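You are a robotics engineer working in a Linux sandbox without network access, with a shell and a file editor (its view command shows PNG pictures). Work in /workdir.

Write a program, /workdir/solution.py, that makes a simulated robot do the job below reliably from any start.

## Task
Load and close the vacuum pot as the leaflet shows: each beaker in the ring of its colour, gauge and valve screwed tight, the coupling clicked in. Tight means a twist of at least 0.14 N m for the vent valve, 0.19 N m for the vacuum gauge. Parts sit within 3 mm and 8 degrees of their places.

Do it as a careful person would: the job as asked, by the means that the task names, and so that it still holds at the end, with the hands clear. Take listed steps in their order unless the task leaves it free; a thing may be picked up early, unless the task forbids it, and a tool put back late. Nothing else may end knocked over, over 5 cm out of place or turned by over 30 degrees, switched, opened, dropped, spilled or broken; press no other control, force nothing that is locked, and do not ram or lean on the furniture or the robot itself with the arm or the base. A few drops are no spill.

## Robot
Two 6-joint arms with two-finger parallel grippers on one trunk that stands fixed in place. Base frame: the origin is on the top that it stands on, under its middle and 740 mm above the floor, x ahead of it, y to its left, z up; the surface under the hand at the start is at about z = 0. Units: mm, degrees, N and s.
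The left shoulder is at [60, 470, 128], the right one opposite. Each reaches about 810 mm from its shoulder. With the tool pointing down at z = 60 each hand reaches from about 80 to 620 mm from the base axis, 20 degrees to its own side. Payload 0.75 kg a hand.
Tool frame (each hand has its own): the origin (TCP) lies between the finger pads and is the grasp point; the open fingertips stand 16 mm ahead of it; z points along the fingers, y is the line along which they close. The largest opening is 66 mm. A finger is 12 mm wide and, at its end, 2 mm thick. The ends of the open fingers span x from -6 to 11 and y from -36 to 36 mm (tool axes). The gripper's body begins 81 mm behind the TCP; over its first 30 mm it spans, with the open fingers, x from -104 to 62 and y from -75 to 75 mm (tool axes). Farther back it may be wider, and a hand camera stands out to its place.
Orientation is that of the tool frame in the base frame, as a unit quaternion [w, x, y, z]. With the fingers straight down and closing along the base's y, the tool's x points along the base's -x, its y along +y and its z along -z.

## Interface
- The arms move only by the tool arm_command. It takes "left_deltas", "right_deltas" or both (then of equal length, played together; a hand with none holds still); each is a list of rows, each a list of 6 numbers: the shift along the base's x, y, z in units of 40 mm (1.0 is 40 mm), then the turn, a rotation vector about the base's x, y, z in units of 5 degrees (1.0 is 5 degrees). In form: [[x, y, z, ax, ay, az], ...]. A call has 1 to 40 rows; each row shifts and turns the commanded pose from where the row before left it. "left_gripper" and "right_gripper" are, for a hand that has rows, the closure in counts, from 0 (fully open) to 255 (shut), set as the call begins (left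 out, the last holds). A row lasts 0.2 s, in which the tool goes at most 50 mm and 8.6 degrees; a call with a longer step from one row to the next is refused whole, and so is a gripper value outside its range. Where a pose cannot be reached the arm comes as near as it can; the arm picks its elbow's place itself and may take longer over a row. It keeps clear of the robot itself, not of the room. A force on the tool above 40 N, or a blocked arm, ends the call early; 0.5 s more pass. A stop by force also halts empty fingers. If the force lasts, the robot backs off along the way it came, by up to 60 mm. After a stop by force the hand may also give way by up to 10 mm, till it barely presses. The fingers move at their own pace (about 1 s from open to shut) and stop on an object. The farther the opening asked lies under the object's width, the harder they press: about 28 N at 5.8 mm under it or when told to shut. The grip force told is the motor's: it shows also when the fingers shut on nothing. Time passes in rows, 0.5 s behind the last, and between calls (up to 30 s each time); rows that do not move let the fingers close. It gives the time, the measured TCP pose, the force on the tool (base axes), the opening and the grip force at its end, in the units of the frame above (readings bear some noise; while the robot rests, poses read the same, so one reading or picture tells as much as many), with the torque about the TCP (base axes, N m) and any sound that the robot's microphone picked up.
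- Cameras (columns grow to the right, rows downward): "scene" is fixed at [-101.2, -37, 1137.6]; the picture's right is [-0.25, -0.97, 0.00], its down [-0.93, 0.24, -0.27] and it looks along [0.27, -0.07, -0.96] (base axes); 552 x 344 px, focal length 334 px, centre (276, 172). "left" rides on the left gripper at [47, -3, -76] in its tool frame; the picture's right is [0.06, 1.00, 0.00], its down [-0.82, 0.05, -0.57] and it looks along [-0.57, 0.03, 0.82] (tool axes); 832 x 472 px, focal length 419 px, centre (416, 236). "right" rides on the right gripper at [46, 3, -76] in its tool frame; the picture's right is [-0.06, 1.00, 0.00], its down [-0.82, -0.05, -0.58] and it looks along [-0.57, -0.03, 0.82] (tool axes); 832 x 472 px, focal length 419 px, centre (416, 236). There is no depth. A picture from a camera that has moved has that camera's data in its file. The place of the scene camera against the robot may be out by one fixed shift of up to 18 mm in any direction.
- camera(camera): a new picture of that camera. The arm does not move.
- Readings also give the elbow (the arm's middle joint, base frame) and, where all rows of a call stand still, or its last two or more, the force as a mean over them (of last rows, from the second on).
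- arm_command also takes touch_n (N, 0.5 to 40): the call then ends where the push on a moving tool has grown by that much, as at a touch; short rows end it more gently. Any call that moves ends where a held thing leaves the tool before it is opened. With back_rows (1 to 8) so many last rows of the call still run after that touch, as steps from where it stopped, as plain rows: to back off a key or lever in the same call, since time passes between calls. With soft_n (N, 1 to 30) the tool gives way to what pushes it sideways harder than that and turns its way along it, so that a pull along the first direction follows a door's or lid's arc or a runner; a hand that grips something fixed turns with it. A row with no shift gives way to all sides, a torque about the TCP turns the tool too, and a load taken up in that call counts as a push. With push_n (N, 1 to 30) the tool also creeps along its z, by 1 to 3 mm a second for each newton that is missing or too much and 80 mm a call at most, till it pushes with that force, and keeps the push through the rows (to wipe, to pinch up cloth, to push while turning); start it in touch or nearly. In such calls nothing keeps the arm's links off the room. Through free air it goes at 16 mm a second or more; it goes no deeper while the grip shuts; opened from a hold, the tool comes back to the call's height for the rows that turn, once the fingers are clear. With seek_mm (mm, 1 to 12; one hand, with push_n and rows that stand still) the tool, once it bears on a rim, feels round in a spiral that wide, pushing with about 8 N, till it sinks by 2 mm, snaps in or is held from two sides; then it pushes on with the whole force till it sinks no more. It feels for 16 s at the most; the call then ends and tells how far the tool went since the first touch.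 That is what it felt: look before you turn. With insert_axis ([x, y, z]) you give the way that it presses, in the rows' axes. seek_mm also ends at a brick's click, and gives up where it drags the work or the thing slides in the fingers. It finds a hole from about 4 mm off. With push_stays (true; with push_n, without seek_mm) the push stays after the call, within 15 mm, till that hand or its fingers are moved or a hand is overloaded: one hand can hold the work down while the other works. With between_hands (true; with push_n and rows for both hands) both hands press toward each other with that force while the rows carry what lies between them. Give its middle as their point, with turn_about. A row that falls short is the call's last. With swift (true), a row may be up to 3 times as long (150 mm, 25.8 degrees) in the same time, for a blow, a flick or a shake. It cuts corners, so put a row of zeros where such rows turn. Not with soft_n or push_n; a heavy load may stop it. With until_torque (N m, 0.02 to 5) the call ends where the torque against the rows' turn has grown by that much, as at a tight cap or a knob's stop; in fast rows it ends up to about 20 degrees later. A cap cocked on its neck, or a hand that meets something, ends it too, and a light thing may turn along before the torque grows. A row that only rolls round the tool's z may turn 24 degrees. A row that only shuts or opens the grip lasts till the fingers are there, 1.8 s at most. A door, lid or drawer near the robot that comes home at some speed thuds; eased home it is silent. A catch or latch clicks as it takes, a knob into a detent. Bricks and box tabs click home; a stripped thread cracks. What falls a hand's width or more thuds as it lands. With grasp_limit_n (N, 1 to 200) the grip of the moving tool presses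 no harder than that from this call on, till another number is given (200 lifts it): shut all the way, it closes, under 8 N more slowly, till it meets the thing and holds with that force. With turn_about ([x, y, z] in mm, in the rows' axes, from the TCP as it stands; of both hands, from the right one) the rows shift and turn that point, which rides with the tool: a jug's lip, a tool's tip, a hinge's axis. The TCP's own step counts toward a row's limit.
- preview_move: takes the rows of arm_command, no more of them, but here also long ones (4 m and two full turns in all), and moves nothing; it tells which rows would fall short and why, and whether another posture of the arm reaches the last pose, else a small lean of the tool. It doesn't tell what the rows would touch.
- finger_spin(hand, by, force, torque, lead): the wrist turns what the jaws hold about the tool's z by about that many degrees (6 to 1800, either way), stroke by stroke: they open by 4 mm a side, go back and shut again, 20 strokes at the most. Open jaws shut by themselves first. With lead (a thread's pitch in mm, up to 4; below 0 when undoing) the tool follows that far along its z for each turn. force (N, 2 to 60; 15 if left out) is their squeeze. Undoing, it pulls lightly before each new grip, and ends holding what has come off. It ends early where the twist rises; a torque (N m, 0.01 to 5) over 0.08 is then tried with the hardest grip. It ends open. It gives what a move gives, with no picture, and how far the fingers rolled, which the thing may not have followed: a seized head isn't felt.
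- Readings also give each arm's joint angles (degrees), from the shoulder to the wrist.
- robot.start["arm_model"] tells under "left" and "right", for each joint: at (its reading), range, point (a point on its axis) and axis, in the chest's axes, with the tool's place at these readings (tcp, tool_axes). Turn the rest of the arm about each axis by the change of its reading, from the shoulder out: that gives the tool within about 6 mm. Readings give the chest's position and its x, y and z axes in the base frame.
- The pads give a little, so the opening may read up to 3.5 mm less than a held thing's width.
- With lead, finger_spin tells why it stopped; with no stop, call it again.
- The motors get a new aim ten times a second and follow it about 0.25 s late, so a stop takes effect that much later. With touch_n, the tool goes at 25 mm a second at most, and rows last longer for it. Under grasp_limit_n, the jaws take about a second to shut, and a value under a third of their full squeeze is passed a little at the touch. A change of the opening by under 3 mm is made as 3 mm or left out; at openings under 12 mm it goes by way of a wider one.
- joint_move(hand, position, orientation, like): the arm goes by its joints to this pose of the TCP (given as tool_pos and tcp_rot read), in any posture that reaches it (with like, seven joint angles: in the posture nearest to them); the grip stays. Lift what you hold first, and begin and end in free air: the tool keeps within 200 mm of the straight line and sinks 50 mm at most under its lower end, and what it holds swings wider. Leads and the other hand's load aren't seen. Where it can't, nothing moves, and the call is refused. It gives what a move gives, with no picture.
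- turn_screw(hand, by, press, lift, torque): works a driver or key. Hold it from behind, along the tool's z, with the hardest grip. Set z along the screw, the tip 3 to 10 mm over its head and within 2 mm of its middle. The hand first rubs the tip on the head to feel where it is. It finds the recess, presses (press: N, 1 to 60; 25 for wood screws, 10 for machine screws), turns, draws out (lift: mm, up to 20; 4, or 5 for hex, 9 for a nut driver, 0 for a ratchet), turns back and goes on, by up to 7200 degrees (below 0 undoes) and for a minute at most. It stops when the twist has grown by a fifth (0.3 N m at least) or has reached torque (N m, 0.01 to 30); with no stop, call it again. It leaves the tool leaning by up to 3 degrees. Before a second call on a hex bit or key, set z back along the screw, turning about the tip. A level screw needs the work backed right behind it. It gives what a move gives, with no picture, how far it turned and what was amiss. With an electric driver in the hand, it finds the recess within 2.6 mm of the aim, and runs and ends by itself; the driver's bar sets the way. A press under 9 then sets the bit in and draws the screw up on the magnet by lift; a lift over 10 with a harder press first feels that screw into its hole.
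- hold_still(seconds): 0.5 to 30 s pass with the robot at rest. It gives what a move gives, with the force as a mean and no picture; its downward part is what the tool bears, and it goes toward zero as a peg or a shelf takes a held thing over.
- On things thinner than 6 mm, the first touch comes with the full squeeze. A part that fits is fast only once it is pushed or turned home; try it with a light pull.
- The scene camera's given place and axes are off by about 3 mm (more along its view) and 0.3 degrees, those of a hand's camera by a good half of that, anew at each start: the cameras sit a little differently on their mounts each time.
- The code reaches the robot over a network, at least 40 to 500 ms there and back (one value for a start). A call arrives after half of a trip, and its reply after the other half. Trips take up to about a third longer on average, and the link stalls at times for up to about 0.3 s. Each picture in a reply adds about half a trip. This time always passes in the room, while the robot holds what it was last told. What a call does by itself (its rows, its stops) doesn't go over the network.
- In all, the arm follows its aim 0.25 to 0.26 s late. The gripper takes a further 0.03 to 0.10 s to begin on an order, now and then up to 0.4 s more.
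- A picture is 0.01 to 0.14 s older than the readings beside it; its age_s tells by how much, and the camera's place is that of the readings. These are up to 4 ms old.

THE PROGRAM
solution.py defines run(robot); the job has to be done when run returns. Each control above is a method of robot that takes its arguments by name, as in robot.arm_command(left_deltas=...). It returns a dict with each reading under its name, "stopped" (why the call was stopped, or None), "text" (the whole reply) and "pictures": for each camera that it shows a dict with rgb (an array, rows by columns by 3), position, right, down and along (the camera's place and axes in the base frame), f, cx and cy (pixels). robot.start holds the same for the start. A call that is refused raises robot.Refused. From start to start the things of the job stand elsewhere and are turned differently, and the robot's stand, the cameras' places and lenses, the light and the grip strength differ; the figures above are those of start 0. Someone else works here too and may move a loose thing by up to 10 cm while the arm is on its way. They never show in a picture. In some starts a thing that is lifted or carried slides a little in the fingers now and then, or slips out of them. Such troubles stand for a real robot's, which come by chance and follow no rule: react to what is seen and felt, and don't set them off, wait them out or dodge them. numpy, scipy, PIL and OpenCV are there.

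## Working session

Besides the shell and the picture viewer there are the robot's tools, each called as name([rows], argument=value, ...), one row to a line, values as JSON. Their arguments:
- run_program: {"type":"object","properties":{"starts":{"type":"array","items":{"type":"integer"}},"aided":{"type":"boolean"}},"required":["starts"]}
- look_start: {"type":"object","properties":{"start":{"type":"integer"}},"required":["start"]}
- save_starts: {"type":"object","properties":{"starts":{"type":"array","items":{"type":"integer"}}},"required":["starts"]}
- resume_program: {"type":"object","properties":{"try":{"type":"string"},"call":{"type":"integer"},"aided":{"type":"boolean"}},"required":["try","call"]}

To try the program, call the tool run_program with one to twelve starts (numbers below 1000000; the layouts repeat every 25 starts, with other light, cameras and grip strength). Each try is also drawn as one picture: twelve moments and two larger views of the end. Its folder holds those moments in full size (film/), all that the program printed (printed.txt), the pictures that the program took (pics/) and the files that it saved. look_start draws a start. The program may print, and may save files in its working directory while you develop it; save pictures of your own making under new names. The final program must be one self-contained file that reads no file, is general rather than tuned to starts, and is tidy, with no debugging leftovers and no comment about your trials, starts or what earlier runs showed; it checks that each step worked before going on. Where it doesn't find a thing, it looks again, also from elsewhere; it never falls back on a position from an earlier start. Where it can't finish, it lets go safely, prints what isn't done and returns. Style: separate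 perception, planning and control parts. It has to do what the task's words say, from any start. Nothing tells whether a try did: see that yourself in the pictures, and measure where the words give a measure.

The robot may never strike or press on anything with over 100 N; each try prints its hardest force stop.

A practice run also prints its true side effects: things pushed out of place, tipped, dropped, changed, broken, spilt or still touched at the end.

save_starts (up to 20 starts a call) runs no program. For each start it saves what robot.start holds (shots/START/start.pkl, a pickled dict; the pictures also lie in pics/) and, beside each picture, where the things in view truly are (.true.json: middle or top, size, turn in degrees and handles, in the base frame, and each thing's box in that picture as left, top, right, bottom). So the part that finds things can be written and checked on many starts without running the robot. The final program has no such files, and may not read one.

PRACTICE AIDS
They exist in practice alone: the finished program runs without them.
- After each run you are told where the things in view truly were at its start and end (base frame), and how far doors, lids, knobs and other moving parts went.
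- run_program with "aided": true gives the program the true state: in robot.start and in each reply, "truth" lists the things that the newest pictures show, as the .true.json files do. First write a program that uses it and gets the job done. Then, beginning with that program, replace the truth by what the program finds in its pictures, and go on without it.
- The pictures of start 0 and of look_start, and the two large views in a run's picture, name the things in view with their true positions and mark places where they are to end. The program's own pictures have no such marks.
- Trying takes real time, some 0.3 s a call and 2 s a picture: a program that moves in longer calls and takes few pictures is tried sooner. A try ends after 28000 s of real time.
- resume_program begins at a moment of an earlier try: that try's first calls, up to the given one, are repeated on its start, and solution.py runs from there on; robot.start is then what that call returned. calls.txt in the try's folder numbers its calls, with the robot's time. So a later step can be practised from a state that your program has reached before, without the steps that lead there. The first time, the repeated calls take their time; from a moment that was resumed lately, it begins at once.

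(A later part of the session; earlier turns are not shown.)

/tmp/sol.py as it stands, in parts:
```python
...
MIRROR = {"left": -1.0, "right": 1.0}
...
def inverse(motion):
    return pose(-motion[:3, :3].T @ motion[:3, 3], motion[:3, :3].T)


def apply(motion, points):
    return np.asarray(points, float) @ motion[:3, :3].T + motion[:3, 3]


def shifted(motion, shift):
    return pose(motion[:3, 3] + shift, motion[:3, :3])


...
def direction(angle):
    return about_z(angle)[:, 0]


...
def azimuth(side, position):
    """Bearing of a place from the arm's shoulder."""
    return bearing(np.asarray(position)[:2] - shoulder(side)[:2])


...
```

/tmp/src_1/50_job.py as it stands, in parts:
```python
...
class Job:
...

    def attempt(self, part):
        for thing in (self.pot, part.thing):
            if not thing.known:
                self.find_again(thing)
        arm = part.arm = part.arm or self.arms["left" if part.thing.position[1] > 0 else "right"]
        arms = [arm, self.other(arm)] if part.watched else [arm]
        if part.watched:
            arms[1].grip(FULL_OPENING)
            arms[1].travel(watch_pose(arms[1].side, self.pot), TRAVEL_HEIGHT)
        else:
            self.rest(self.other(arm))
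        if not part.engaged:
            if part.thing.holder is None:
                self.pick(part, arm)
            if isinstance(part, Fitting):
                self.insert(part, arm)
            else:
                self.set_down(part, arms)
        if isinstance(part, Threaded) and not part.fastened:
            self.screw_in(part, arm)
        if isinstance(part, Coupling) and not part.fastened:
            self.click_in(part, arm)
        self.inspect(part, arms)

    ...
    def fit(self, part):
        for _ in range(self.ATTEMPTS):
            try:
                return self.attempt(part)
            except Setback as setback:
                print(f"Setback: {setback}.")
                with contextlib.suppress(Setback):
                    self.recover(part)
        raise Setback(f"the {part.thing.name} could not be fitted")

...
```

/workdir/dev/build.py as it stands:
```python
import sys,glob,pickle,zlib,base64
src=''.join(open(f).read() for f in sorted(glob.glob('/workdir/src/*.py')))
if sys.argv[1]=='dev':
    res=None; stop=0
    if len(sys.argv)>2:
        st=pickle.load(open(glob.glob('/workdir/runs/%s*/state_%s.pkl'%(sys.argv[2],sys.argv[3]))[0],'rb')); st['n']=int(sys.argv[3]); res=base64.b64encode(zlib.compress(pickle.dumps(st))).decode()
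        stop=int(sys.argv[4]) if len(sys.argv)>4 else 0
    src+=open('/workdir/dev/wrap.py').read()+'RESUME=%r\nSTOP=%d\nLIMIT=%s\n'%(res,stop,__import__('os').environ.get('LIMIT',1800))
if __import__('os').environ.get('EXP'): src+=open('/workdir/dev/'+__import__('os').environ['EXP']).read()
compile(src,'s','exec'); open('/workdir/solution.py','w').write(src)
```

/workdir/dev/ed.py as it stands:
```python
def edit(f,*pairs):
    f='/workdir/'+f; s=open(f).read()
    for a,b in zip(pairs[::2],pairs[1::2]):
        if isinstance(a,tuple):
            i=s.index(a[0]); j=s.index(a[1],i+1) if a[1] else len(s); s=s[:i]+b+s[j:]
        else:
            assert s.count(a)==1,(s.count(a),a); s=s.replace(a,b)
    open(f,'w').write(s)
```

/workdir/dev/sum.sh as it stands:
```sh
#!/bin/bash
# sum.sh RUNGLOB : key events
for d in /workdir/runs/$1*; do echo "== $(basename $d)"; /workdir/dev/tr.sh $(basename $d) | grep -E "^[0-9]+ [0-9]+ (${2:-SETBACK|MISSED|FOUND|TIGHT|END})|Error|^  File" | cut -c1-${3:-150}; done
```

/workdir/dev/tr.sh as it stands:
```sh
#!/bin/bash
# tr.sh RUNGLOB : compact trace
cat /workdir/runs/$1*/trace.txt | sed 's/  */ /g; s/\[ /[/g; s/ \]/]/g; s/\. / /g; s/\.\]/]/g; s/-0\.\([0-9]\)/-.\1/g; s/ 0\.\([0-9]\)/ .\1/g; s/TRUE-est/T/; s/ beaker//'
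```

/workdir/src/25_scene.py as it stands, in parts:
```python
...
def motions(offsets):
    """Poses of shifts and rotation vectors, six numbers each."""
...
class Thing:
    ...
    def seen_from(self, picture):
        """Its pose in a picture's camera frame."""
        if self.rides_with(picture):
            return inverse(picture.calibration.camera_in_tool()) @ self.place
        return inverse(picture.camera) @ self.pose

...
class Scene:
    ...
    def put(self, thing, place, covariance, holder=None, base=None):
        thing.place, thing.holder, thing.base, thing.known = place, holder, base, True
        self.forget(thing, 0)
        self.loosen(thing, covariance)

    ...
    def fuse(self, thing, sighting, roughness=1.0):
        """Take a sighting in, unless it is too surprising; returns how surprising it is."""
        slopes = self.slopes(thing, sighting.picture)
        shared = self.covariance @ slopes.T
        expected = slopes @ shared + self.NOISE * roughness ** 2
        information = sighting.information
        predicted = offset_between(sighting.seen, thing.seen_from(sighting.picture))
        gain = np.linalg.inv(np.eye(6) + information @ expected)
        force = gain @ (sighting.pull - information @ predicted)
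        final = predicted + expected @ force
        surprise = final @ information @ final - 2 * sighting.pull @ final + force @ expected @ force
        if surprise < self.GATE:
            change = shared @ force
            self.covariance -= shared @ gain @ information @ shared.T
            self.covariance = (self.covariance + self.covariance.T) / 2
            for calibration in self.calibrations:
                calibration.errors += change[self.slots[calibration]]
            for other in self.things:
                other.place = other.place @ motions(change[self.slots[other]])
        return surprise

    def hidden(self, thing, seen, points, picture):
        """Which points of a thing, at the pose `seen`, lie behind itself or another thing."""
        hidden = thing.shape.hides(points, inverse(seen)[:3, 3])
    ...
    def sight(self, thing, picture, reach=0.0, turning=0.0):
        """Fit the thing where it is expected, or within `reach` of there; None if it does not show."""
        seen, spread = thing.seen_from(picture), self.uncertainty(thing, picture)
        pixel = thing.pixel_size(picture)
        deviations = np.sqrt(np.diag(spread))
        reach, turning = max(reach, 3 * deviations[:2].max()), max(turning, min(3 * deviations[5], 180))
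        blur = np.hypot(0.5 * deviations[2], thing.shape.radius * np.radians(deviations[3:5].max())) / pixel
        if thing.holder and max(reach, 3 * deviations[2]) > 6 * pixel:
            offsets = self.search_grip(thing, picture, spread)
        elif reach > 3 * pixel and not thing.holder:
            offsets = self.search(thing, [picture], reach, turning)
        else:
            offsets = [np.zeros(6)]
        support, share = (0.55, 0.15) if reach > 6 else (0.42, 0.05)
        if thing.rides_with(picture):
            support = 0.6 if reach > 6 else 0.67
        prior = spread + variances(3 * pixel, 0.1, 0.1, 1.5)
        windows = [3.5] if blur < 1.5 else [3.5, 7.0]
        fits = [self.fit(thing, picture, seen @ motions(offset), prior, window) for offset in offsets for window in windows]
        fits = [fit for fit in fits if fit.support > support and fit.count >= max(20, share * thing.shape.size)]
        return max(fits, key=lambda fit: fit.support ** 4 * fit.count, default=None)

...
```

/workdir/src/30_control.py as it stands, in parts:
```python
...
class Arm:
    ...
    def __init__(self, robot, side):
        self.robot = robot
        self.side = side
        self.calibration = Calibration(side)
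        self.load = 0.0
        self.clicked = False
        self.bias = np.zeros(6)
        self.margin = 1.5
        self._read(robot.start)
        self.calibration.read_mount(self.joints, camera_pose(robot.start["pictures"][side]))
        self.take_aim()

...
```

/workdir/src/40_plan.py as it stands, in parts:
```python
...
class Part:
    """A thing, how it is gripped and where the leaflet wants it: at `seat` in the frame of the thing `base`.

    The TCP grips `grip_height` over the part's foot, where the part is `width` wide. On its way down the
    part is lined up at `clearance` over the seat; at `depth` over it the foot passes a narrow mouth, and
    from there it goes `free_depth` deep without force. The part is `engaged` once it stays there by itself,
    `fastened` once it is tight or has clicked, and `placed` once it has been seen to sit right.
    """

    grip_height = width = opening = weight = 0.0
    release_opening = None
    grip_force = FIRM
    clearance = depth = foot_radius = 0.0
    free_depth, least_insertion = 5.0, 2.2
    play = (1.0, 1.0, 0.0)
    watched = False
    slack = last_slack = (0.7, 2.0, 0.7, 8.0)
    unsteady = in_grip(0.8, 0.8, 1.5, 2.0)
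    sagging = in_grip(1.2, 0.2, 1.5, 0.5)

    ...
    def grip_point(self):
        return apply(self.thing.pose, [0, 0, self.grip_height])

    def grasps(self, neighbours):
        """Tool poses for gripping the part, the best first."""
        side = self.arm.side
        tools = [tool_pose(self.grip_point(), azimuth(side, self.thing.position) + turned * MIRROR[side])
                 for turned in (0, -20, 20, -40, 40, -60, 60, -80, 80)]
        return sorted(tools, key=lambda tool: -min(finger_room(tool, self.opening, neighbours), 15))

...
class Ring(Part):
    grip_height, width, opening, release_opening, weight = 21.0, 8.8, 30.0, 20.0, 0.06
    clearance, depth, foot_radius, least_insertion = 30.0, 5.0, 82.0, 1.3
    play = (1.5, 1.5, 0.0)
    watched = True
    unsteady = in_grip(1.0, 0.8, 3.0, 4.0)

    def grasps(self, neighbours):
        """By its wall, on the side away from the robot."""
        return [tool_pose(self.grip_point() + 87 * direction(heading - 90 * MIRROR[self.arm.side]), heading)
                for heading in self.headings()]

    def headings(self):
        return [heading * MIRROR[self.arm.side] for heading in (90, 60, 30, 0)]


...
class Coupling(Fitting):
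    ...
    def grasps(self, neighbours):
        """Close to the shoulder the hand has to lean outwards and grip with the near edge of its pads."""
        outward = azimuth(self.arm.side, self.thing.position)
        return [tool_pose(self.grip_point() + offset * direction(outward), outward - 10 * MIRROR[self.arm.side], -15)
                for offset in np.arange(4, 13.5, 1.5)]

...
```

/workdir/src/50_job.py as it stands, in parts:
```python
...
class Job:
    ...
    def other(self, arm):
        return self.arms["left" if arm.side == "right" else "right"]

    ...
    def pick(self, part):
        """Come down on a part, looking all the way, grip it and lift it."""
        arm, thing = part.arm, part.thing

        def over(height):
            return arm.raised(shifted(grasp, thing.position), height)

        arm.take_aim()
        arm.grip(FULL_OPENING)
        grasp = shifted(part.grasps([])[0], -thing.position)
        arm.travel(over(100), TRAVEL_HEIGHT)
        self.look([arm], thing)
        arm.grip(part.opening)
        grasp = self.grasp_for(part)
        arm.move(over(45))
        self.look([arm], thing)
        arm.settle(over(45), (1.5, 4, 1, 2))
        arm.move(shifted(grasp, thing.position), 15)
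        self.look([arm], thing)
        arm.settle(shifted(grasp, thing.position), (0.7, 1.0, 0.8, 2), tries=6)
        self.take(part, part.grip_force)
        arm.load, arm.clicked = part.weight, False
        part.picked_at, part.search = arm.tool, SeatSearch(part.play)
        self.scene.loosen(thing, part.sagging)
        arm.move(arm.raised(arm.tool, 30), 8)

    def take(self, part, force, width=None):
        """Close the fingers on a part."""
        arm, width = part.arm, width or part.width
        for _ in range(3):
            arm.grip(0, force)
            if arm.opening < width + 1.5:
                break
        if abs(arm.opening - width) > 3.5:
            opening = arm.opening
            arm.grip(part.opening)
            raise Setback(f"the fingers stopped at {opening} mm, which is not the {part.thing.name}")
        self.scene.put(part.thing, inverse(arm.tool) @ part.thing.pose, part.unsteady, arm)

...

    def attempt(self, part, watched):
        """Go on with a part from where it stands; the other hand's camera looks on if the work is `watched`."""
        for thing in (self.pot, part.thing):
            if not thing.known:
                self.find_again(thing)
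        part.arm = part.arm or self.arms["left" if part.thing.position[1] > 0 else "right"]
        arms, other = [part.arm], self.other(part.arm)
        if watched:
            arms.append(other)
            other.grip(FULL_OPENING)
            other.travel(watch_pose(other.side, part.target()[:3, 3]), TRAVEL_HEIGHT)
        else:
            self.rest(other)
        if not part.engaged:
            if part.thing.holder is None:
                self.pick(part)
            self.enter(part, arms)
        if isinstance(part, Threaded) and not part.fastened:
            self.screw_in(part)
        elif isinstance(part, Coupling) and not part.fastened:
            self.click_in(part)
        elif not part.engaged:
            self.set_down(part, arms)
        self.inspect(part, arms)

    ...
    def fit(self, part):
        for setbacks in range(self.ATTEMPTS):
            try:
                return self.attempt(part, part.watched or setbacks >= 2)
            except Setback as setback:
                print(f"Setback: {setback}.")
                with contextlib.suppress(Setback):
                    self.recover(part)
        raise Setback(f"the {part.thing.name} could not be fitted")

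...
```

```bash
cd /workdir; python - <<'E'
import re,glob,collections,numpy as np
D=collections.defaultdict(list)
for f in glob.glob('runs/04[48]*/trace.txt'):
    for m in re.finditer(r'obs (.*) H (l|r) #\d+ (?:sup (\S+)|NONE)',open(f).read()):
        D[m[1],(m[2]=='l')==(m[1] in('lid','carrier'))].append(float(m[3] or 0))
for k,v in sorted(D.items()):
    v=np.array(v); print(k,len(v),'none %.2f'%(v==0).mean(),np.percentile(v[v>0],[2,10,25,50,90]).round(2) if v.any() else '')
E
```

```text
('carrier', False) 313 none 0.06 [0.75 0.81 0.84 0.89 0.91]
('carrier', True) 313 none 0.06 [0.72 0.74 0.76 0.78 0.9 ]
('grey beaker', True) 41 none 0.02 [0.74 0.78 0.83 0.86 0.89]
('hose coupling', False) 30 none 0.23 [0.43 0.43 0.44 0.46 0.5 ]
('hose coupling', True) 110 none 0.44 [0.63 0.66 0.68 0.71 0.83]
('lid', False) 78 none 0.00 [0.5  0.51 0.54 0.56 0.59]
('lid', True) 78 none 0.00 [0.73 0.74 0.77 0.79 0.82]
('red beaker', True) 101 none 0.01 [0.69 0.76 0.8  0.85 0.91]
('sealing ring', False) 117 none 0.01 [0.79 0.83 0.85 0.88 0.91]
('sealing ring', True) 117 none 0.96 [0.77 0.79 0.81 0.81 0.87]
('vacuum gauge', True) 48 none 0.00 [0.84 0.87 0.89 0.91 0.96]
('vent valve', True) 104 none 0.02 [0.82 0.85 0.87 0.89 0.93]
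('white beaker', True) 49 none 0.02 [0.75 0.77 0.8  0.81 0.86]
```

```bash
cd /workdir; export OMP_NUM_THREADS=1 OPENBLAS_NUM_THREADS=1; cat > /tmp/ed1.py <<'E'
exec(open('/workdir/dev/ed.py').read())
edit('src/25_scene.py','support = 0.6 if reach > 6 else 0.67','support = 0.62 if reach > 9 else 0.72',
'''                other.place = other.place @ motions(change[self.slots[other]])
''','''                other.place = other.place @ motions(change[self.slots[other]])
            if thing.holder:
                meant = sighting.seen @ motions(predicted + slopes @ change)
                thing.place = thing.place @ inverse(thing.seen_from(sighting.picture)) @ meant
''')
edit('src/40_plan.py','''    release_opening = None
''','''    release_opening, grip_radius = None, 0.0
''','''The TCP grips `grip_height` over the part's foot, where the part is `width` wide. On its way down the
    part''','''The TCP grips `grip_height` over the part's foot and `grip_radius` from its axis, where it is `width` wide.
    On its way down the part''',
'''    def grasps(self, neighbours):
        """Tool poses for gripping''','''    def gripped(self):
        """Its place against the tool, once the closing pads have drawn it to their middle."""
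        place = inverse(self.arm.tool) @ self.thing.pose
        across = apply(place, [0, 0, self.grip_height])[1]
        return shifted(place, [0, 0.7 * (np.copysign(self.grip_radius, across) - across), 0])

    def grasps(self, neighbours):
        """Tool poses for gripping''',
'grip_height, width, opening, release_opening, weight = 21.0, 8.8, 30.0, 20.0, 0.06','grip_height, grip_radius, width, opening, release_opening, weight = 21.0, 86.7, 8.8, 30.0, 20.0, 0.06',
'self.grip_point() + 87 * direction','self.grip_point() + self.grip_radius * direction',
'outward - 10 * MIRROR[self.arm.side], -15)\n                for offset in np.arange(4, 13.5, 1.5)]','outward - 7 * MIRROR[self.arm.side], -15)\n                for offset in np.arange(3, 12, 1.0)]')
edit('src/50_job.py','self.scene.put(part.thing, inverse(arm.tool) @ part.thing.pose, part.unsteady, arm)','self.scene.put(part.thing, part.gripped(), part.unsteady, arm)',
'''        grasp = shifted(part.grasps([])[0], -thing.position)
''','''        grasp = shifted(part.grasps([])[0], 15 * direction(azimuth(arm.side, thing.position)) - thing.position)
''')
edit('src/30_control.py','self.margin = 1.5','self.margin = 1.0')
E
python /tmp/ed1.py; V=1 python dev/hb.py coupling lid > /tmp/o1 & V=1 python dev/hb.py valve gauge carrier > /tmp/o2; wait; cat /tmp/o1 /tmp/o2 | grep -v "good 0.[24]"
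```

```text
119 coupling 2 good 0.86 [-2.   7.1 -1.2 -1.3 -0.1] [None, None, None]
119 coupling 2 good 0.86 [ 5.2 -6.5  3.9 -2.3 -4.8] [None, None, None]
119 coupling 2 good 0.86 [-2.1  7.4 -2.4 11.5  4.3] [None, None, 0.65]
121 coupling 2 good 0.83 [-0.6  7.   1.1  8.3  1.3] [None, None, None]
121 coupling 2 good 0.83 [-1.7 10.   1.4 15.9  2.6] [None, None, 0.62]
121 coupling 2 good 0.83 [-0.4 -6.2 -1.1 -4.   1.5] [None, None, None]
{('coupling', 1): (16, 0, 4), ('coupling', 2): (11, 4, 5), ('lid', 1): (16, 0, 0), ('lid', 2): (16, 0, 0)} [59  4  9] 64s
120 valve 2 good 0.86 [ 2.  -0.2  1.2  0.5 -2.6] [None, 0.84]
{('carrier', 1): (16, 0, 0), ('carrier', 2): (16, 0, 0), ('gauge', 1): (16, 0, 0), ('gauge', 2): (16, 0, 0), ('valve', 1): (12, 0, 4), ('valve', 2): (11, 0, 5)} [87  0  9] 79s
```

```bash
cd /workdir; export OMP_NUM_THREADS=1 OPENBLAS_NUM_THREADS=1; cat > /tmp/ed1.py <<'E'
exec(open('/workdir/dev/ed.py').read())
edit('src/50_job.py','''    def attempt(self, part, watched):
        """Go on with a part from where it stands; the other hand's camera looks on if the work is `watched`."""''','''    def attempt(self, part):
        """Go on with a part from where it stands; the other hand's camera looks on if the part is a large one."""''',
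'        if watched:','        if part.watched:',
'for setbacks in range(self.ATTEMPTS)','for _ in range(self.ATTEMPTS)',
'self.attempt(part, part.watched or setbacks >= 2)','self.attempt(part)')
E
python /tmp/ed1.py; LIMIT=1900 python dev/build.py dev
```

```text
(no output)
```

run_program(starts=[125,126,127,128,129,130], aided=true)

```text
start 125: the program ran to its end; ended at 513 s after 368 calls; force stops 0; side effects: none; picture: runs/051_start125/film.png
truly, at the start (base frame, mm): vacuum pot middle [191.0, -17.0, 37.0], turned -93.0 degrees; beaker carrier middle [80.0, 186.0, 37.0], turned -91.0 degrees; red resin beaker middle [236.0, -311.0, 34.0], turned -90.0 degrees; red resin beaker middle [236.0, -239.0, 34.0], turned -90.0 degrees; grey resin beaker middle [164.0, -239.0, 34.0], turned -90.0 degrees; white resin beaker middle [164.0, -311.0, 34.0], turned -90.0 degrees; sealing ring middle [200.0, -275.0, 14.0], turned -90.0 degrees; acrylic lid middle [220.0, 302.0, 30.0], turned -91.0 degrees; vacuum gauge middle [35.0, -265.0, 36.0], turned -90.0 degrees; vent valve middle [35.0, -190.0, 36.0], turned -90.0 degrees; hose coupling middle [35.0, -340.0, 37.0], turned -90.0 degrees; vacuum lid board middle [159.0, 253.0, 4.0], turned -91.0 degrees; beaker board middle [150.0, -275.0, 13.0], turned -90.0 degrees
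truly, at the end (base frame, mm): vacuum pot middle [191.0, -17.0, 37.0], turned -93.0 degrees; beaker carrier middle [80.0, 186.0, 37.0], turned -87.0 degrees; red resin beaker middle [236.0, -311.0, 34.0], turned -90.0 degrees; red resin beaker middle [236.0, -239.0, 34.0], turned -90.0 degrees; grey resin beaker middle [164.0, -239.0, 34.0], turned -90.0 degrees; white resin beaker middle [164.0, -311.0, 34.0], turned -90.0 degrees; sealing ring middle [200.0, -275.0, 14.0], turned -90.0 degrees; acrylic lid middle [220.0, 302.0, 30.0], turned -91.0 degrees; vacuum gauge middle [35.0, -265.0, 36.0], turned -90.0 degrees; vent valve middle [35.0, -190.0, 36.0], turned -90.0 degrees; hose coupling middle [35.0, -340.0, 37.0], turned -90.0 degrees; beaker board middle [150.0, -275.0, 13.0], turned -90.0 degrees; vacuum lid board middle [159.0, 253.0, 4.0], turned -91.0 degrees; vacuum pot leaflet middle [445.0, -35.0, 133.0], turned -93.0 degrees
Setback: the carrier is not where it was.
Setback: the left arm fell short.
Setback: the place for the carrier is out of reach.
Setback: the place for the carrier is out of reach.
Setback: the place for the carrier is out of reach.
Setback: the place for the carrier is out of reach.
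Setback: the place for the carrier is out of reach.
Setback: the place for the carrier is out of reach.
Giving up: the carrier could not be fitted. Not done: carrier, red beaker, white beaker, grey beaker, red beaker, sealing ring, lid, vacuum gauge, vent valve, hose coupling

start 126: the program ran to its end; ended at 1188 s after 1065 calls; force stops 0; side effects: none; picture: runs/051_start126/film.png
truly, at the start (base frame, mm): vacuum pot middle [185.0, -24.0, 37.0], turned -87.0 degrees; beaker carrier middle [80.0, 187.0, 37.0], turned -90.0 degrees; red resin beaker middle [236.0, -311.0, 34.0], turned -90.0 degrees; red resin beaker middle [236.0, -239.0, 34.0], turned -90.0 degrees; grey resin beaker middle [164.0, -239.0, 34.0], turned -90.0 degrees; white resin beaker middle [164.0, -311.0, 34.0], turned -90.0 degrees; sealing ring middle [200.0, -275.0, 14.0], turned -90.0 degrees; acrylic lid middle [219.0, 304.0, 30.0], turned -90.0 degrees; vacuum gauge middle [35.0, -265.0, 36.0], turned -90.0 degrees; vent valve middle [35.0, -190.0, 36.0], turned -90.0 degrees; hose coupling middle [35.0, -340.0, 37.0], turned -90.0 degrees; vacuum pot leaflet middle [443.0, -22.0, 133.0], turned -88.0 degrees; vacuum lid board middle [158.0, 255.0, 4.0], turned -90.0 degrees; beaker board middle [150.0, -275.0, 13.0], turned -90.0 degrees
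truly, at the end (base frame, mm): vacuum pot middle [185.0, -24.0, 37.0], turned -87.0 degrees; beaker carrier middle [185.0, -24.0, 37.0], turned -87.0 degrees; red resin beaker middle [156.0, -55.0, 38.0], turned -82.0 degrees; red resin beaker middle [214.0, 8.0, 38.0], turned -94.0 degrees; grey resin beaker middle [217.0, -53.0, 38.0], turned -11.0 degrees; white resin beaker middle [154.0, 6.0, 38.0], turned -7.0 degrees; sealing ring middle [186.0, -25.0, 75.0], turned -87.0 degrees; acrylic lid middle [184.0, -25.0, 90.0], turned -87.0 degrees; vacuum gauge middle [184.0, -25.0, 123.0], turned -13.0 degrees; vent valve middle [181.0, 35.0, 123.0], turned -7.0 degrees; hose coupling middle [187.0, -85.0, 124.0], turned -102.0 degrees; beaker board middle [150.0, -277.0, 13.0], turned -90.0 degrees; vacuum lid board middle [158.0, 255.0, 4.0], turned -90.0 degrees; vacuum pot leaflet middle [443.0, -22.0, 133.0], turned -88.0 degrees
Setback: the grey beaker is not where it was.
The vacuum pot is loaded and closed.

start 127: the program ran to its end; ended at 1181 s after 1077 calls; force stops 0; side effects: none; picture: runs/051_start127/film.png
truly, at the start (base frame, mm): vacuum pot middle [183.0, -24.0, 37.0], turned -90.0 degrees; beaker carrier middle [68.0, 172.0, 37.0], turned -90.0 degrees; red resin beaker middle [233.0, -311.0, 34.0], turned -90.0 degrees; red resin beaker middle [234.0, -239.0, 34.0], turned -90.0 degrees; grey resin beaker middle [162.0, -239.0, 34.0], turned -90.0 degrees; white resin beaker middle [161.0, -311.0, 34.0], turned -90.0 degrees; sealing ring middle [198.0, -275.0, 14.0], turned -90.0 degrees; acrylic lid middle [205.0, 291.0, 30.0], turned -90.0 degrees; vacuum gauge middle [33.0, -264.0, 36.0], turned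 -90.0 degrees; vent valve middle [33.0, -189.0, 36.0], turned -90.0 degrees; hose coupling middle [32.0, -339.0, 37.0], turned -90.0 degrees; vacuum lid board middle [145.0, 240.0, 4.0], turned -90.0 degrees; beaker board middle [148.0, -274.0, 13.0], turned -90.0 degrees
truly, at the end (base frame, mm): vacuum pot middle [183.0, -24.0, 37.0], turned -90.0 degrees; beaker carrier middle [183.0, -23.0, 37.0], turned -90.0 degrees; red resin beaker middle [213.0, 9.0, 38.0], turned -86.0 degrees; red resin beaker middle [152.0, -53.0, 38.0], turned -98.0 degrees; grey resin beaker middle [212.0, -53.0, 38.0], turned -22.0 degrees; white resin beaker middle [153.0, 9.0, 38.0], turned -12.0 degrees; sealing ring middle [184.0, -24.0, 75.0], turned -87.0 degrees; acrylic lid middle [182.0, -25.0, 90.0], turned -91.0 degrees; vacuum gauge middle [182.0, -25.0, 123.0], turned 0.0 degrees; vent valve middle [183.0, 35.0, 123.0], turned -14.0 degrees; hose coupling middle [181.0, -85.0, 124.0], turned -103.0 degrees; beaker board middle [148.0, -275.0, 13.0], turned -90.0 degrees; vacuum lid board middle [145.0, 240.0, 4.0], turned -90.0 degrees; vacuum pot leaflet middle [436.0, -41.0, 133.0], turned -92.0 degrees
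Setback: the grey beaker is not where it was.
Setback: the right arm fell short.
The vacuum pot is loaded and closed.

start 128: the program ran to its end; ended at 1479 s after 979 calls; force stops 0; side effects: none; picture: runs/051_start128/film.png
truly, at the start (base frame, mm): vacuum pot middle [219.0, -10.0, 37.0], turned -88.0 degrees; beaker carrier middle [67.0, 190.0, 37.0], turned -90.0 degrees; red resin beaker middle [236.0, -311.0, 34.0], turned -90.0 degrees; red resin beaker middle [236.0, -239.0, 34.0], turned -90.0 degrees; grey resin beaker middle [164.0, -239.0, 34.0], turned -90.0 degrees; white resin beaker middle [164.0, -311.0, 34.0], turned -90.0 degrees; sealing ring middle [200.0, -275.0, 14.0], turned -90.0 degrees; acrylic lid middle [206.0, 308.0, 30.0], turned -90.0 degrees; vacuum gauge middle [35.0, -265.0, 36.0], turned -90.0 degrees; vent valve middle [35.0, -190.0, 36.0], turned -90.0 degrees; hose coupling middle [35.0, -340.0, 37.0], turned -90.0 degrees; beaker board middle [150.0, -275.0, 13.0], turned -90.0 degrees; vacuum lid board middle [145.0, 258.0, 4.0], turned -90.0 degrees
truly, at the end (base frame, mm): vacuum pot middle [219.0, -10.0, 37.0], turned -88.0 degrees; beaker carrier middle [219.0, -8.0, 37.0], turned -89.0 degrees; red resin beaker middle [189.0, -38.0, 38.0], turned -85.0 degrees; red resin beaker middle [249.0, 24.0, 38.0], turned -96.0 degrees; grey resin beaker middle [250.0, -37.0, 38.0], turned -20.0 degrees; white resin beaker middle [188.0, 23.0, 38.0], turned -10.0 degrees; sealing ring middle [220.0, -10.0, 75.0], turned -85.0 degrees; acrylic lid middle [219.0, -11.0, 90.0], turned -91.0 degrees; vacuum gauge middle [219.0, -11.0, 123.0], turned -3.0 degrees; vent valve middle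 [221.0, 49.0, 123.0], turned -13.0 degrees; hose coupling middle [218.0, -71.0, 124.0], turned -108.0 degrees; beaker board middle [149.0, -276.0, 13.0], turned -90.0 degrees; vacuum lid board middle [145.0, 258.0, 4.0], turned -90.0 degrees; vacuum pot leaflet middle [432.0, 13.0, 133.0], turned -91.0 degrees
Setback: the right arm fell short.
The vacuum pot is loaded and closed.

start 129: the program ran to its end; ended at 1318 s after 1049 calls; force stops 0; side effects: none; picture: runs/051_start129/film.png
truly, at the start (base frame, mm): vacuum pot middle [180.0, -20.0, 37.0], turned -90.0 degrees; beaker carrier middle [62.0, 187.0, 37.0], turned -91.0 degrees; red resin beaker middle [240.0, -300.0, 34.0], turned -89.0 degrees; red resin beaker middle [239.0, -228.0, 34.0], turned -89.0 degrees; grey resin beaker middle [167.0, -229.0, 34.0], turned -89.0 degrees; white resin beaker middle [168.0, -301.0, 34.0], turned -89.0 degrees; sealing ring middle [203.0, -264.0, 14.0], turned -89.0 degrees; acrylic lid middle [202.0, 302.0, 30.0], turned -91.0 degrees; vacuum gauge middle [38.0, -256.0, 36.0], turned -89.0 degrees; vent valve middle [37.0, -181.0, 36.0], turned -89.0 degrees; hose coupling middle [39.0, -331.0, 37.0], turned -89.0 degrees; vacuum lid board middle [141.0, 253.0, 4.0], turned -91.0 degrees; beaker board middle [153.0, -265.0, 13.0], turned -89.0 degrees
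truly, at the end (base frame, mm): vacuum pot middle [180.0, -20.0, 37.0], turned -90.0 degrees; beaker carrier middle [182.0, -21.0, 37.0], turned -89.0 degrees; red resin beaker middle [212.0, 10.0, 38.0], turned -86.0 degrees; red resin beaker middle [152.0, -52.0, 38.0], turned -96.0 degrees; grey resin beaker middle [214.0, -52.0, 38.0], turned -20.0 degrees; white resin beaker middle [152.0, 9.0, 38.0], turned -9.0 degrees; sealing ring middle [180.0, -21.0, 75.0], turned -85.0 degrees; acrylic lid middle [180.0, -21.0, 90.0], turned -91.0 degrees; vacuum gauge middle [180.0, -21.0, 123.0], turned 3.0 degrees; vent valve middle [181.0, 39.0, 123.0], turned -12.0 degrees; hose coupling middle [179.0, -81.0, 124.0], turned -97.0 degrees; beaker board middle [153.0, -265.0, 13.0], turned -89.0 degrees; vacuum lid board middle [141.0, 253.0, 4.0], turned -91.0 degrees; vacuum pot leaflet middle [444.0, -50.0, 133.0], turned -89.0 degrees
The vacuum pot is loaded and closed.

start 130: the program ran to its end; ended at 1215 s after 1002 calls; force stops 0; side effects: none; picture: runs/051_start130/film.png
truly, at the start (base frame, mm): vacuum pot middle [211.0, -21.0, 37.0], turned -90.0 degrees; beaker carrier middle [65.0, 177.0, 37.0], turned -87.0 degrees; red resin beaker middle [248.0, -302.0, 34.0], turned -90.0 degrees; red resin beaker middle [247.0, -230.0, 34.0], turned -90.0 degrees; grey resin beaker middle [175.0, -231.0, 34.0], turned -90.0 degrees; white resin beaker middle [176.0, -303.0, 34.0], turned -90.0 degrees; sealing ring middle [211.0, -267.0, 14.0], turned -90.0 degrees; acrylic lid middle [197.0, 302.0, 30.0], turned -87.0 degrees; vacuum gauge middle [46.0, -258.0, 36.0], turned -90.0 degrees; vent valve middle [46.0, -183.0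, 36.0], turned -90.0 degrees; hose coupling middle [47.0, -333.0, 37.0], turned -90.0 degrees; beaker board middle [161.0, -267.0, 13.0], turned -90.0 degrees; vacuum lid board middle [139.0, 249.0, 4.0], turned -87.0 degrees; vacuum pot leaflet middle [437.0, -44.0, 133.0], turned -90.0 degrees
truly, at the end (base frame, mm): vacuum pot middle [211.0, -21.0, 37.0], turned -90.0 degrees; beaker carrier middle [212.0, -20.0, 37.0], turned -91.0 degrees; red resin beaker middle [180.0, -50.0, 38.0], turned -85.0 degrees; red resin beaker middle [244.0, 10.0, 38.0], turned -97.0 degrees; grey resin beaker middle [243.0, -50.0, 38.0], turned -21.0 degrees; white resin beaker middle [183.0, 12.0, 38.0], turned -10.0 degrees; sealing ring middle [212.0, -21.0, 75.0], turned -84.0 degrees; acrylic lid middle [211.0, -23.0, 90.0], turned -92.0 degrees; vacuum gauge middle [211.0, -23.0, 123.0], turned 4.0 degrees; vent valve middle [213.0, 37.0, 123.0], turned -10.0 degrees; hose coupling middle [209.0, -83.0, 124.0], turned -97.0 degrees; beaker board middle [161.0, -267.0, 13.0], turned -89.0 degrees; vacuum lid board middle [139.0, 249.0, 4.0], turned -87.0 degrees; vacuum pot leaflet middle [437.0, -44.0, 133.0], turned -90.0 degrees
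The vacuum pot is loaded and closed.
```

```bash
cd /workdir; dev/sum.sh 051 'SETBACK|MISSED|FOUND|VERIF|END' 125 | awk '/MISSED/{n++; if(n>3) next} !/MISSED/{n=0} {print}' | head -90
```

```text
== 051_start125
130 225 MISSED carrier [0.9 -1.7 33] 3.9 -.1 ins 4.3 grip [0.1 -.8 -1] 3.9
173 274 MISSED carrier [-.5 -2.2 35.9] .5 -.2 ins 1.4 grip [-.3 -.3 -1] 3.6
301 417 MISSED carrier [1.7 -4.9 58.4] .0 2.3 ins -21.1 grip [-3.8 -.6 -1.3] .0
316 435 SETBACK the carrier is not where it was
325 453 SETBACK the left arm fell short
329 457 SETBACK the place for the carrier is out of reach
332 460 SETBACK the place for the carrier is out of reach
335 464 SETBACK the place for the carrier is out of reach
338 467 SETBACK the place for the carrier is out of reach
341 470 SETBACK the place for the carrier is out of reach
344 474 SETBACK the place for the carrier is out of reach
345 475 SETBACK the carrier could not be fitted
368 513 END real 643 cpu 70
== 051_start126
323 391 SETBACK the grey is not where it was
338 412 FOUND grey [159.3 -311.8 8.2] T [-4.3 3.8 -.2] y0 t0 z8
669 754 MISSED vacuum gauge [0.1 1.5 9.7] .1 .0 ins .3 grip [-.1 -.1 -.3] .8
701 782 MISSED vacuum gauge [0.6 .5 9.7] .5 .0 ins .3 grip [-.1 -.1 -.3] .7
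858 960 MISSED vent valve [0.4 1.2 9.9] .6 .0 ins .1 grip [0.7 -0 -.5] .1
1063 1182 VERIFIED .7 .4 1.0 .5 .7 1.4 1.8 .7 .4 .4
1065 1188 END real 1385 cpu 90
== 051_start127
324 392 SETBACK the grey is not where it was
338 411 FOUND grey [162.3 -243.5 7.7] T [-.3 4.5 .3] y0 t0 z8
716 784 MISSED vacuum gauge [0.6 1.5 9.7] 1.0 .0 ins .3 grip [-.1 -0 .2] .8
870 959 MISSED vent valve [1.2 2 9.6] .7 .0 ins .4 grip [-.3 -0 -.5] .5
991 1092 SETBACK the right arm fell short
1075 1175 VERIFIED 1.7 1.4 1.2 .8 .3 .9 1.5 .5 .5 .7
1077 1181 END real 1470 cpu 93
== 051_start128
752 1147 MISSED vent valve [1.5 1.3 9.8] .3 .0 ins .2 grip [0.4 -0 -1.2] .4
880 1335 SETBACK the right arm fell short
977 1472 VERIFIED 1.8 .7 1.1 .8 .9 .8 1.9 .8 .6 .4
979 1479 END real 1635 cpu 87
== 051_start129
122 210 MISSED carrier [0.5 -1.4 37.5] 1.3 .1 ins -.2 grip [0.4 -.2 .2] 1.6
152 238 MISSED carrier [0 .1 36.5] 1.7 -1.1 ins .8 grip [0.1 -.3 -0] 3.0
679 852 MISSED vacuum gauge [0.4 .7 9.9] 1.4 .0 ins .1 grip [-.6 -.2 -0] .5
1047 1311 VERIFIED 2.3 .5 1.3 .8 .4 .7 1.8 .7 .7 .5
1049 1318 END real 1471 cpu 91
== 051_start130
665 799 MISSED vacuum gauge [1.7 1.2 9.8] .7 .0 ins .2 grip [-.1 .2 .1] .7
1000 1209 VERIFIED 1.6 .4 1.0 1.1 1.1 1.3 2.0 .8 .6 .8
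1002 1215 END real 1434 cpu 88
```

```bash
cd /workdir && wc -l src/*.py && cat src/40_plan.py
```

```text
  203 src/10_geometry.py
  233 src/20_perception.py
  421 src/25_scene.py
  281 src/30_control.py
  294 src/40_plan.py
  479 src/50_job.py
 1911 total


# --------------------------------------------------------------------------------------
# Planning: views, grasps and seats
# --------------------------------------------------------------------------------------

TRAVEL_HEIGHT = 195.0

# Views that cover the right arm's half of the table: target, heading, pitch, distance. The left arm's are mirrored.
SURVEY = [((150, -280, 10), -90, 0, 300), ((170, -280, 10), -40, 15, 280), ((150, -260, 10), 0, -10, 330),
          ((150, -240, 10), 60, -20, 330), ((190, -20, 40), 70, -10, 290), ((190, -20, 40), 120, -5, 260),
          ((120, -240, 10), 135, 0, 300), ((120, -260, 10), 190, -10, 320)]


def view_pose(arm, target, heading, pitch, distance):
    """The tool pose at which the camera looks at a target from a distance."""
    tool = tool_pose([0, 0, 0], heading, pitch)
    camera = tool @ arm.calibration.camera_in_tool()
    return shifted(tool, target - apply(camera, [0, 0, distance]))


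def survey_poses(arm, turned=0.0):
    sign = MIRROR[arm.side]
    views = (view_pose(arm, np.multiply(target, [1, sign, 1]), sign * (heading + turned), pitch, distance)
             for target, heading, pitch, distance in SURVEY)
    return list(filter(arm.reaches, views))


def poses_showing(arm, position, count):
    """Those survey poses, in their order, that have a position nearest to the middle of the picture."""
    def off_centre(tool):
        seen = apply(inverse(tool @ arm.calibration.camera_in_tool()), position)
        return np.arctan2(np.hypot(seen[0] / 1.5, seen[1]), seen[2])

    poses = survey_poses(arm)
    return [poses[index] for index in sorted(np.argsort([off_centre(tool) for tool in poses])[:count])]


def rest_pose(side):
    return tool_pose([230, -330 * MIRROR[side], 250], 30 * MIRROR[side])


def watch_pose(side, place):
    """From where a free hand looks on, clear of the other hand at work over a place."""
    return tool_pose([place[0] - 15, place[1] - 220 * MIRROR[side], 145], 86 * MIRROR[side], 30)


def finger_room(tool, opening, neighbours):
    """How near the open fingers come to other things."""
    fingers = apply(tool, [[0, sign * (opening / 2 + 6), 0] for sign in (1, -1)])[:, :2]
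    return min((np.linalg.norm(fingers - other.position[:2], axis=1).min() - other.shape.radius
                for other in neighbours), default=np.inf)


class SeatSearch:
    """Where to try a part next: `aim` is an offset (x, y, turn) from where the cameras show its seat.

    `play` is how far off the part still enters; an axis that is given none is not searched.
    """

    def __init__(self, play):
        self.scale = np.array([1 / size if size else 0 for size in play])
        self.spots = grid(*(size * steps_within(3.3, 0.28) if size else 0 for size in play))
        self.chances = np.exp(-1.5 * np.linalg.norm(self.spots * self.scale, axis=1))
        self.aim = np.zeros(3)
        self.swerves = [np.zeros(3)]

    def _near(self, offset):
        return np.linalg.norm((self.spots - offset) * self.scale, axis=1) < 1

    def missed(self, landing):
        """Go on to the likeliest spot that is left, less what the arm tends to swerve on its way down."""
        self.swerves.append((landing - self.aim) * (self.scale > 0))
        self.chances[self._near(landing)] *= 0.2
        best = max(self.spots, key=lambda spot: self.chances[self._near(spot)].sum())
        self.aim = best - np.mean(self.swerves, axis=0)


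class Part:
    """A thing, how it is gripped and where the leaflet wants it: at `seat` in the frame of the thing `base`.

    The TCP grips `grip_height` over the part's foot and `grip_radius` from its axis, where it is `width` wide.
    On its way down the part is lined up at `clearance` over the seat; at `depth` over it the foot passes a narrow mouth, and
    from there it goes `free_depth` deep without force. The part is `engaged` once it stays there by itself,
    `fastened` once it is tight or has clicked, and `placed` once it has been seen to sit right.
    """

    grip_height = width = opening = weight = 0.0
    release_opening, grip_radius = None, 0.0
    grip_force = FIRM
    clearance = depth = foot_radius = 0.0
    free_depth, least_insertion = 5.0, 2.2
    play = (1.0, 1.0, 0.0)
    watched = False
    slack = last_slack = (0.7, 2.0, 0.7, 8.0)
    unsteady = in_grip(0.8, 0.8, 1.5, 2.0)
    sagging = in_grip(1.2, 0.2, 1.5, 0.5)

    def __init__(self, thing, base, seat):
        self.thing, self.base, self.seat = thing, base, pose(seat)
        self.arm = self.heading = self.picked_at = self.released_at = None
        self.search = SeatSearch(self.play)
        self.engaged = self.fastened = self.placed = False

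    def target(self, lift=0.0):
        return shifted(self.base.pose @ self.seat, [0, 0, lift])

    def deviation(self):
        """Its shift against its seat, its tilt and, if that matters, its turn."""
        offset = inverse(self.target()) @ self.thing.pose
        return offset[:3, 3], tilt_of(offset), yaw_of(offset) * self.thing.shape.keyed

    def insertion(self):
        """How far the middle of its foot is past the mouth."""
        return self.depth - self.deviation()[0][2]

    def has_entered(self):
        """Whether its foot is past the mouth all round."""
        return self.insertion() - self.foot_radius * np.radians(self.deviation()[1]) > self.least_insertion

    def is_seated(self, tolerance=2.8):
        shift, tilt, yaw = self.deviation()
        return self.has_entered() and np.linalg.norm(shift) < tolerance and np.hypot(tilt, yaw) < 6.5

    def grip_point(self):
        return apply(self.thing.pose, [0, 0, self.grip_height])

    def gripped(self):
        """Its place against the tool, once the closing pads have drawn it to their middle."""
        place = inverse(self.arm.tool) @ self.thing.pose
        across = apply(place, [0, 0, self.grip_height])[1]
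        return shifted(place, [0, 0.7 * (np.copysign(self.grip_radius, across) - across), 0])

    def grasps(self, neighbours):
        """Tool poses for gripping the part, the best first."""
        side = self.arm.side
        tools = [tool_pose(self.grip_point(), azimuth(side, self.thing.position) + turned * MIRROR[side])
                 for turned in (0, -20, 20, -40, 40, -60, 60, -80, 80)]
        return sorted(tools, key=lambda tool: -min(finger_room(tool, self.opening, neighbours), 15))

    def seat_azimuth(self):
        return azimuth(self.arm.side, self.target()[:3, 3])

    def headings(self):
        """Headings for the hand that puts a round part down, the best first."""
        return [self.seat_azimuth()]

    def holding_pose(self, lift, drop=0.0):
        """The tool pose from which sinking by `drop` brings the held part to `lift` over its seat."""
        x, y, yaw = self.search.aim
        place = self.target(lift) @ pose([x, y, 0], about_z(yaw))
        if not self.thing.shape.keyed:
            place = place @ pose([0, 0, 0], about_z(self.heading - heading_of(place @ inverse(self.thing.place))))
        return self.arm.above(place @ inverse(self.thing.place), drop)


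class Carrier(Part):
    """Its mouth is the top of the pot's rib."""

    grip_height, width, opening, weight = 46.0, 15.0, 40.0, 0.1
    clearance, depth, foot_radius = 80.0, 37.3, 75.0
    play = (0.0, 0.0, 1.1)
    watched = True
    slack = last_slack = (0.6, 2.0, 0.8, 0.5)

    def grasps(self, neighbours):
        """The post is gripped so that the hand looks away from its shoulder once the notch is at the rib."""
        heading = self.seat_azimuth() + yaw_of(self.thing.pose) - yaw_of(self.target())
        return [tool_pose(self.grip_point(), heading + turned * MIRROR[self.arm.side])
                for turned in (20, 0, 45, -45, 90, -90)]


class Beaker(Part):
    grip_height, width, opening, release_opening, grip_force, weight = 48.0, 36.5, 54.0, 48.0, 15.0, 0.05
    clearance, depth, foot_radius = 72.0, 12.0, 16.6
    slack, last_slack = (0.8, 2.0, 1.0, 8.0), (0.5, 3.0, 1.5, 8.0)

    def grasps(self, neighbours):
        if np.linalg.norm(self.deviation()[0]) < 30:
            return [tool_pose(self.grip_point(), heading) for heading in self.headings()]
        return super().grasps(neighbours)

    def headings(self):
        """The fingers close across the line to the carrier's post, where they have most room."""
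        outward = bearing(self.target()[:3, 3] - self.base.position)
        return sorted((outward, outward + 180), key=lambda heading: abs(wrap(heading - self.seat_azimuth())))


class Ring(Part):
    grip_height, grip_radius, width, opening, release_opening, weight = 21.0, 86.7, 8.8, 30.0, 20.0, 0.06
    clearance, depth, foot_radius, least_insertion = 30.0, 5.0, 82.0, 1.3
    play = (1.5, 1.5, 0.0)
    watched = True
    unsteady = in_grip(1.0, 0.8, 3.0, 4.0)

    def grasps(self, neighbours):
        """By its wall, on the side away from the robot."""
        return [tool_pose(self.grip_point() + self.grip_radius * direction(heading - 90 * MIRROR[self.arm.side]), heading)
                for heading in self.headings()]

    def headings(self):
        return [heading * MIRROR[self.arm.side] for heading in (90, 60, 30, 0)]


class Lid(Part):
    grip_height, width, opening, weight = 44.0, 21.9, 44.0, 0.4
    clearance, depth, foot_radius, least_insertion = 30.0, 6.0, 76.0, 1.8
    play = (2.0, 2.0, 0.0)
    watched = True
    slack = last_slack = (0.7, 2.0, 0.7, 1.0)

    def grasps(self, neighbours):
        return [tool_pose(self.grip_point(), yaw_of(self.thing.pose) + 90 * MIRROR[self.arm.side])]


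class Fitting(Part):
    """It goes into a port of the lid."""

    free_depth = 4.0
    play = (0.9, 0.9, 0.0)
    slack, last_slack = (0.8, 2.0, 1.2, 8.0), (0.45, 3.0, 2.2, 12.0)
    unsteady = in_grip(0.4, 0.5, 1.2, 0.1)
    sagging = in_grip(0.2, 0.1, 0.5, 0.1)

    def __init__(self, thing, lid, port):
        super().__init__(thing, lid, [0, port, LID.height - self.depth])


class Threaded(Fitting):
    """It is screwed in by TURN degrees, in strokes that make use of the wrist's range."""

    PITCH, TURN, STROKE = 1.5, 1440.0, 320.0
    depth = 10.0
    running_force = tight = 0.0

    def __init__(self, thing, lid, port):
        super().__init__(thing, lid, port)
        self.turned, self.twists = 0.0, []

    def has_slid(self):
        """Whether it sits too far off in the fingers to be turned by them."""
        if self.thing.holder is None:
            return False
        return np.linalg.norm(self.grip_point() - self.arm.tool[:3, 3]) > 4 or tilt_of(self.thing.place) > 4

    def tightness(self):
        """The last twists felt, beyond the friction of the first ones, as a multiple of what counts as tight."""
        if len(self.twists) < 2:
            return 0.0
        friction = np.median(self.twists[:5]) if len(self.twists) > 4 else 0.15
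        return (np.mean(self.twists[-2:]) - min(friction, 0.15)) / self.tight

    def stroke_start(self):
        """The heading from which the wrist can turn a whole stroke."""
        return self.seat_azimuth() + self.STROKE / 2

    def regrip_pose(self):
        """Round the fitting as it stands, at the height that its turns so far have brought it to."""
        point = self.target(self.grip_height + self.PITCH * max(self.TURN - self.turned, 0) / 360)[:3, 3]
        return tool_pose([*self.grip_point()[:2], point[2]], self.stroke_start())

    def headings(self):
        """Looking across the lid's bar, the camera sees the ports on both sides of the fingers."""
        return [yaw_of(self.base.pose) + 180, self.stroke_start()]


class Gauge(Threaded):
    grip_height, width, opening, release_opening, weight = 37.0, 44.7, 66.0, 57.0, 0.08
    running_force, tight = 6.0, 0.19


class Valve(Threaded):
    grip_height, width, opening, release_opening, weight = 38.0, 24.5, 44.0, 36.0, 0.04
    running_force, tight = 11.0, 0.14


class Coupling(Fitting):
    """It is carried by its sleeve, and pushed home by fingers that close on its barb and bear on the sleeve."""

    BARB_HEIGHT, BARB_WIDTH = 53.0, 8.5
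    grip_height, width, opening, release_opening, weight = 32.5, 16.5, 32.0, 25.0, 0.03
    depth = 14.0

    def regrip_pose(self):
        return tool_pose([*self.target()[:2, 3], self.thing.position[2] + self.BARB_HEIGHT], self.seat_azimuth())

    def grasps(self, neighbours):
        """Close to the shoulder the hand has to lean outwards and grip with the near edge of its pads."""
        outward = azimuth(self.arm.side, self.thing.position)
        return [tool_pose(self.grip_point() + offset * direction(outward), outward - 7 * MIRROR[self.arm.side], -15)
                for offset in np.arange(3, 12, 1.0)]

    def headings(self):
        return [self.seat_azimuth() + turned * MIRROR[self.arm.side] for turned in (10, -10)]
```

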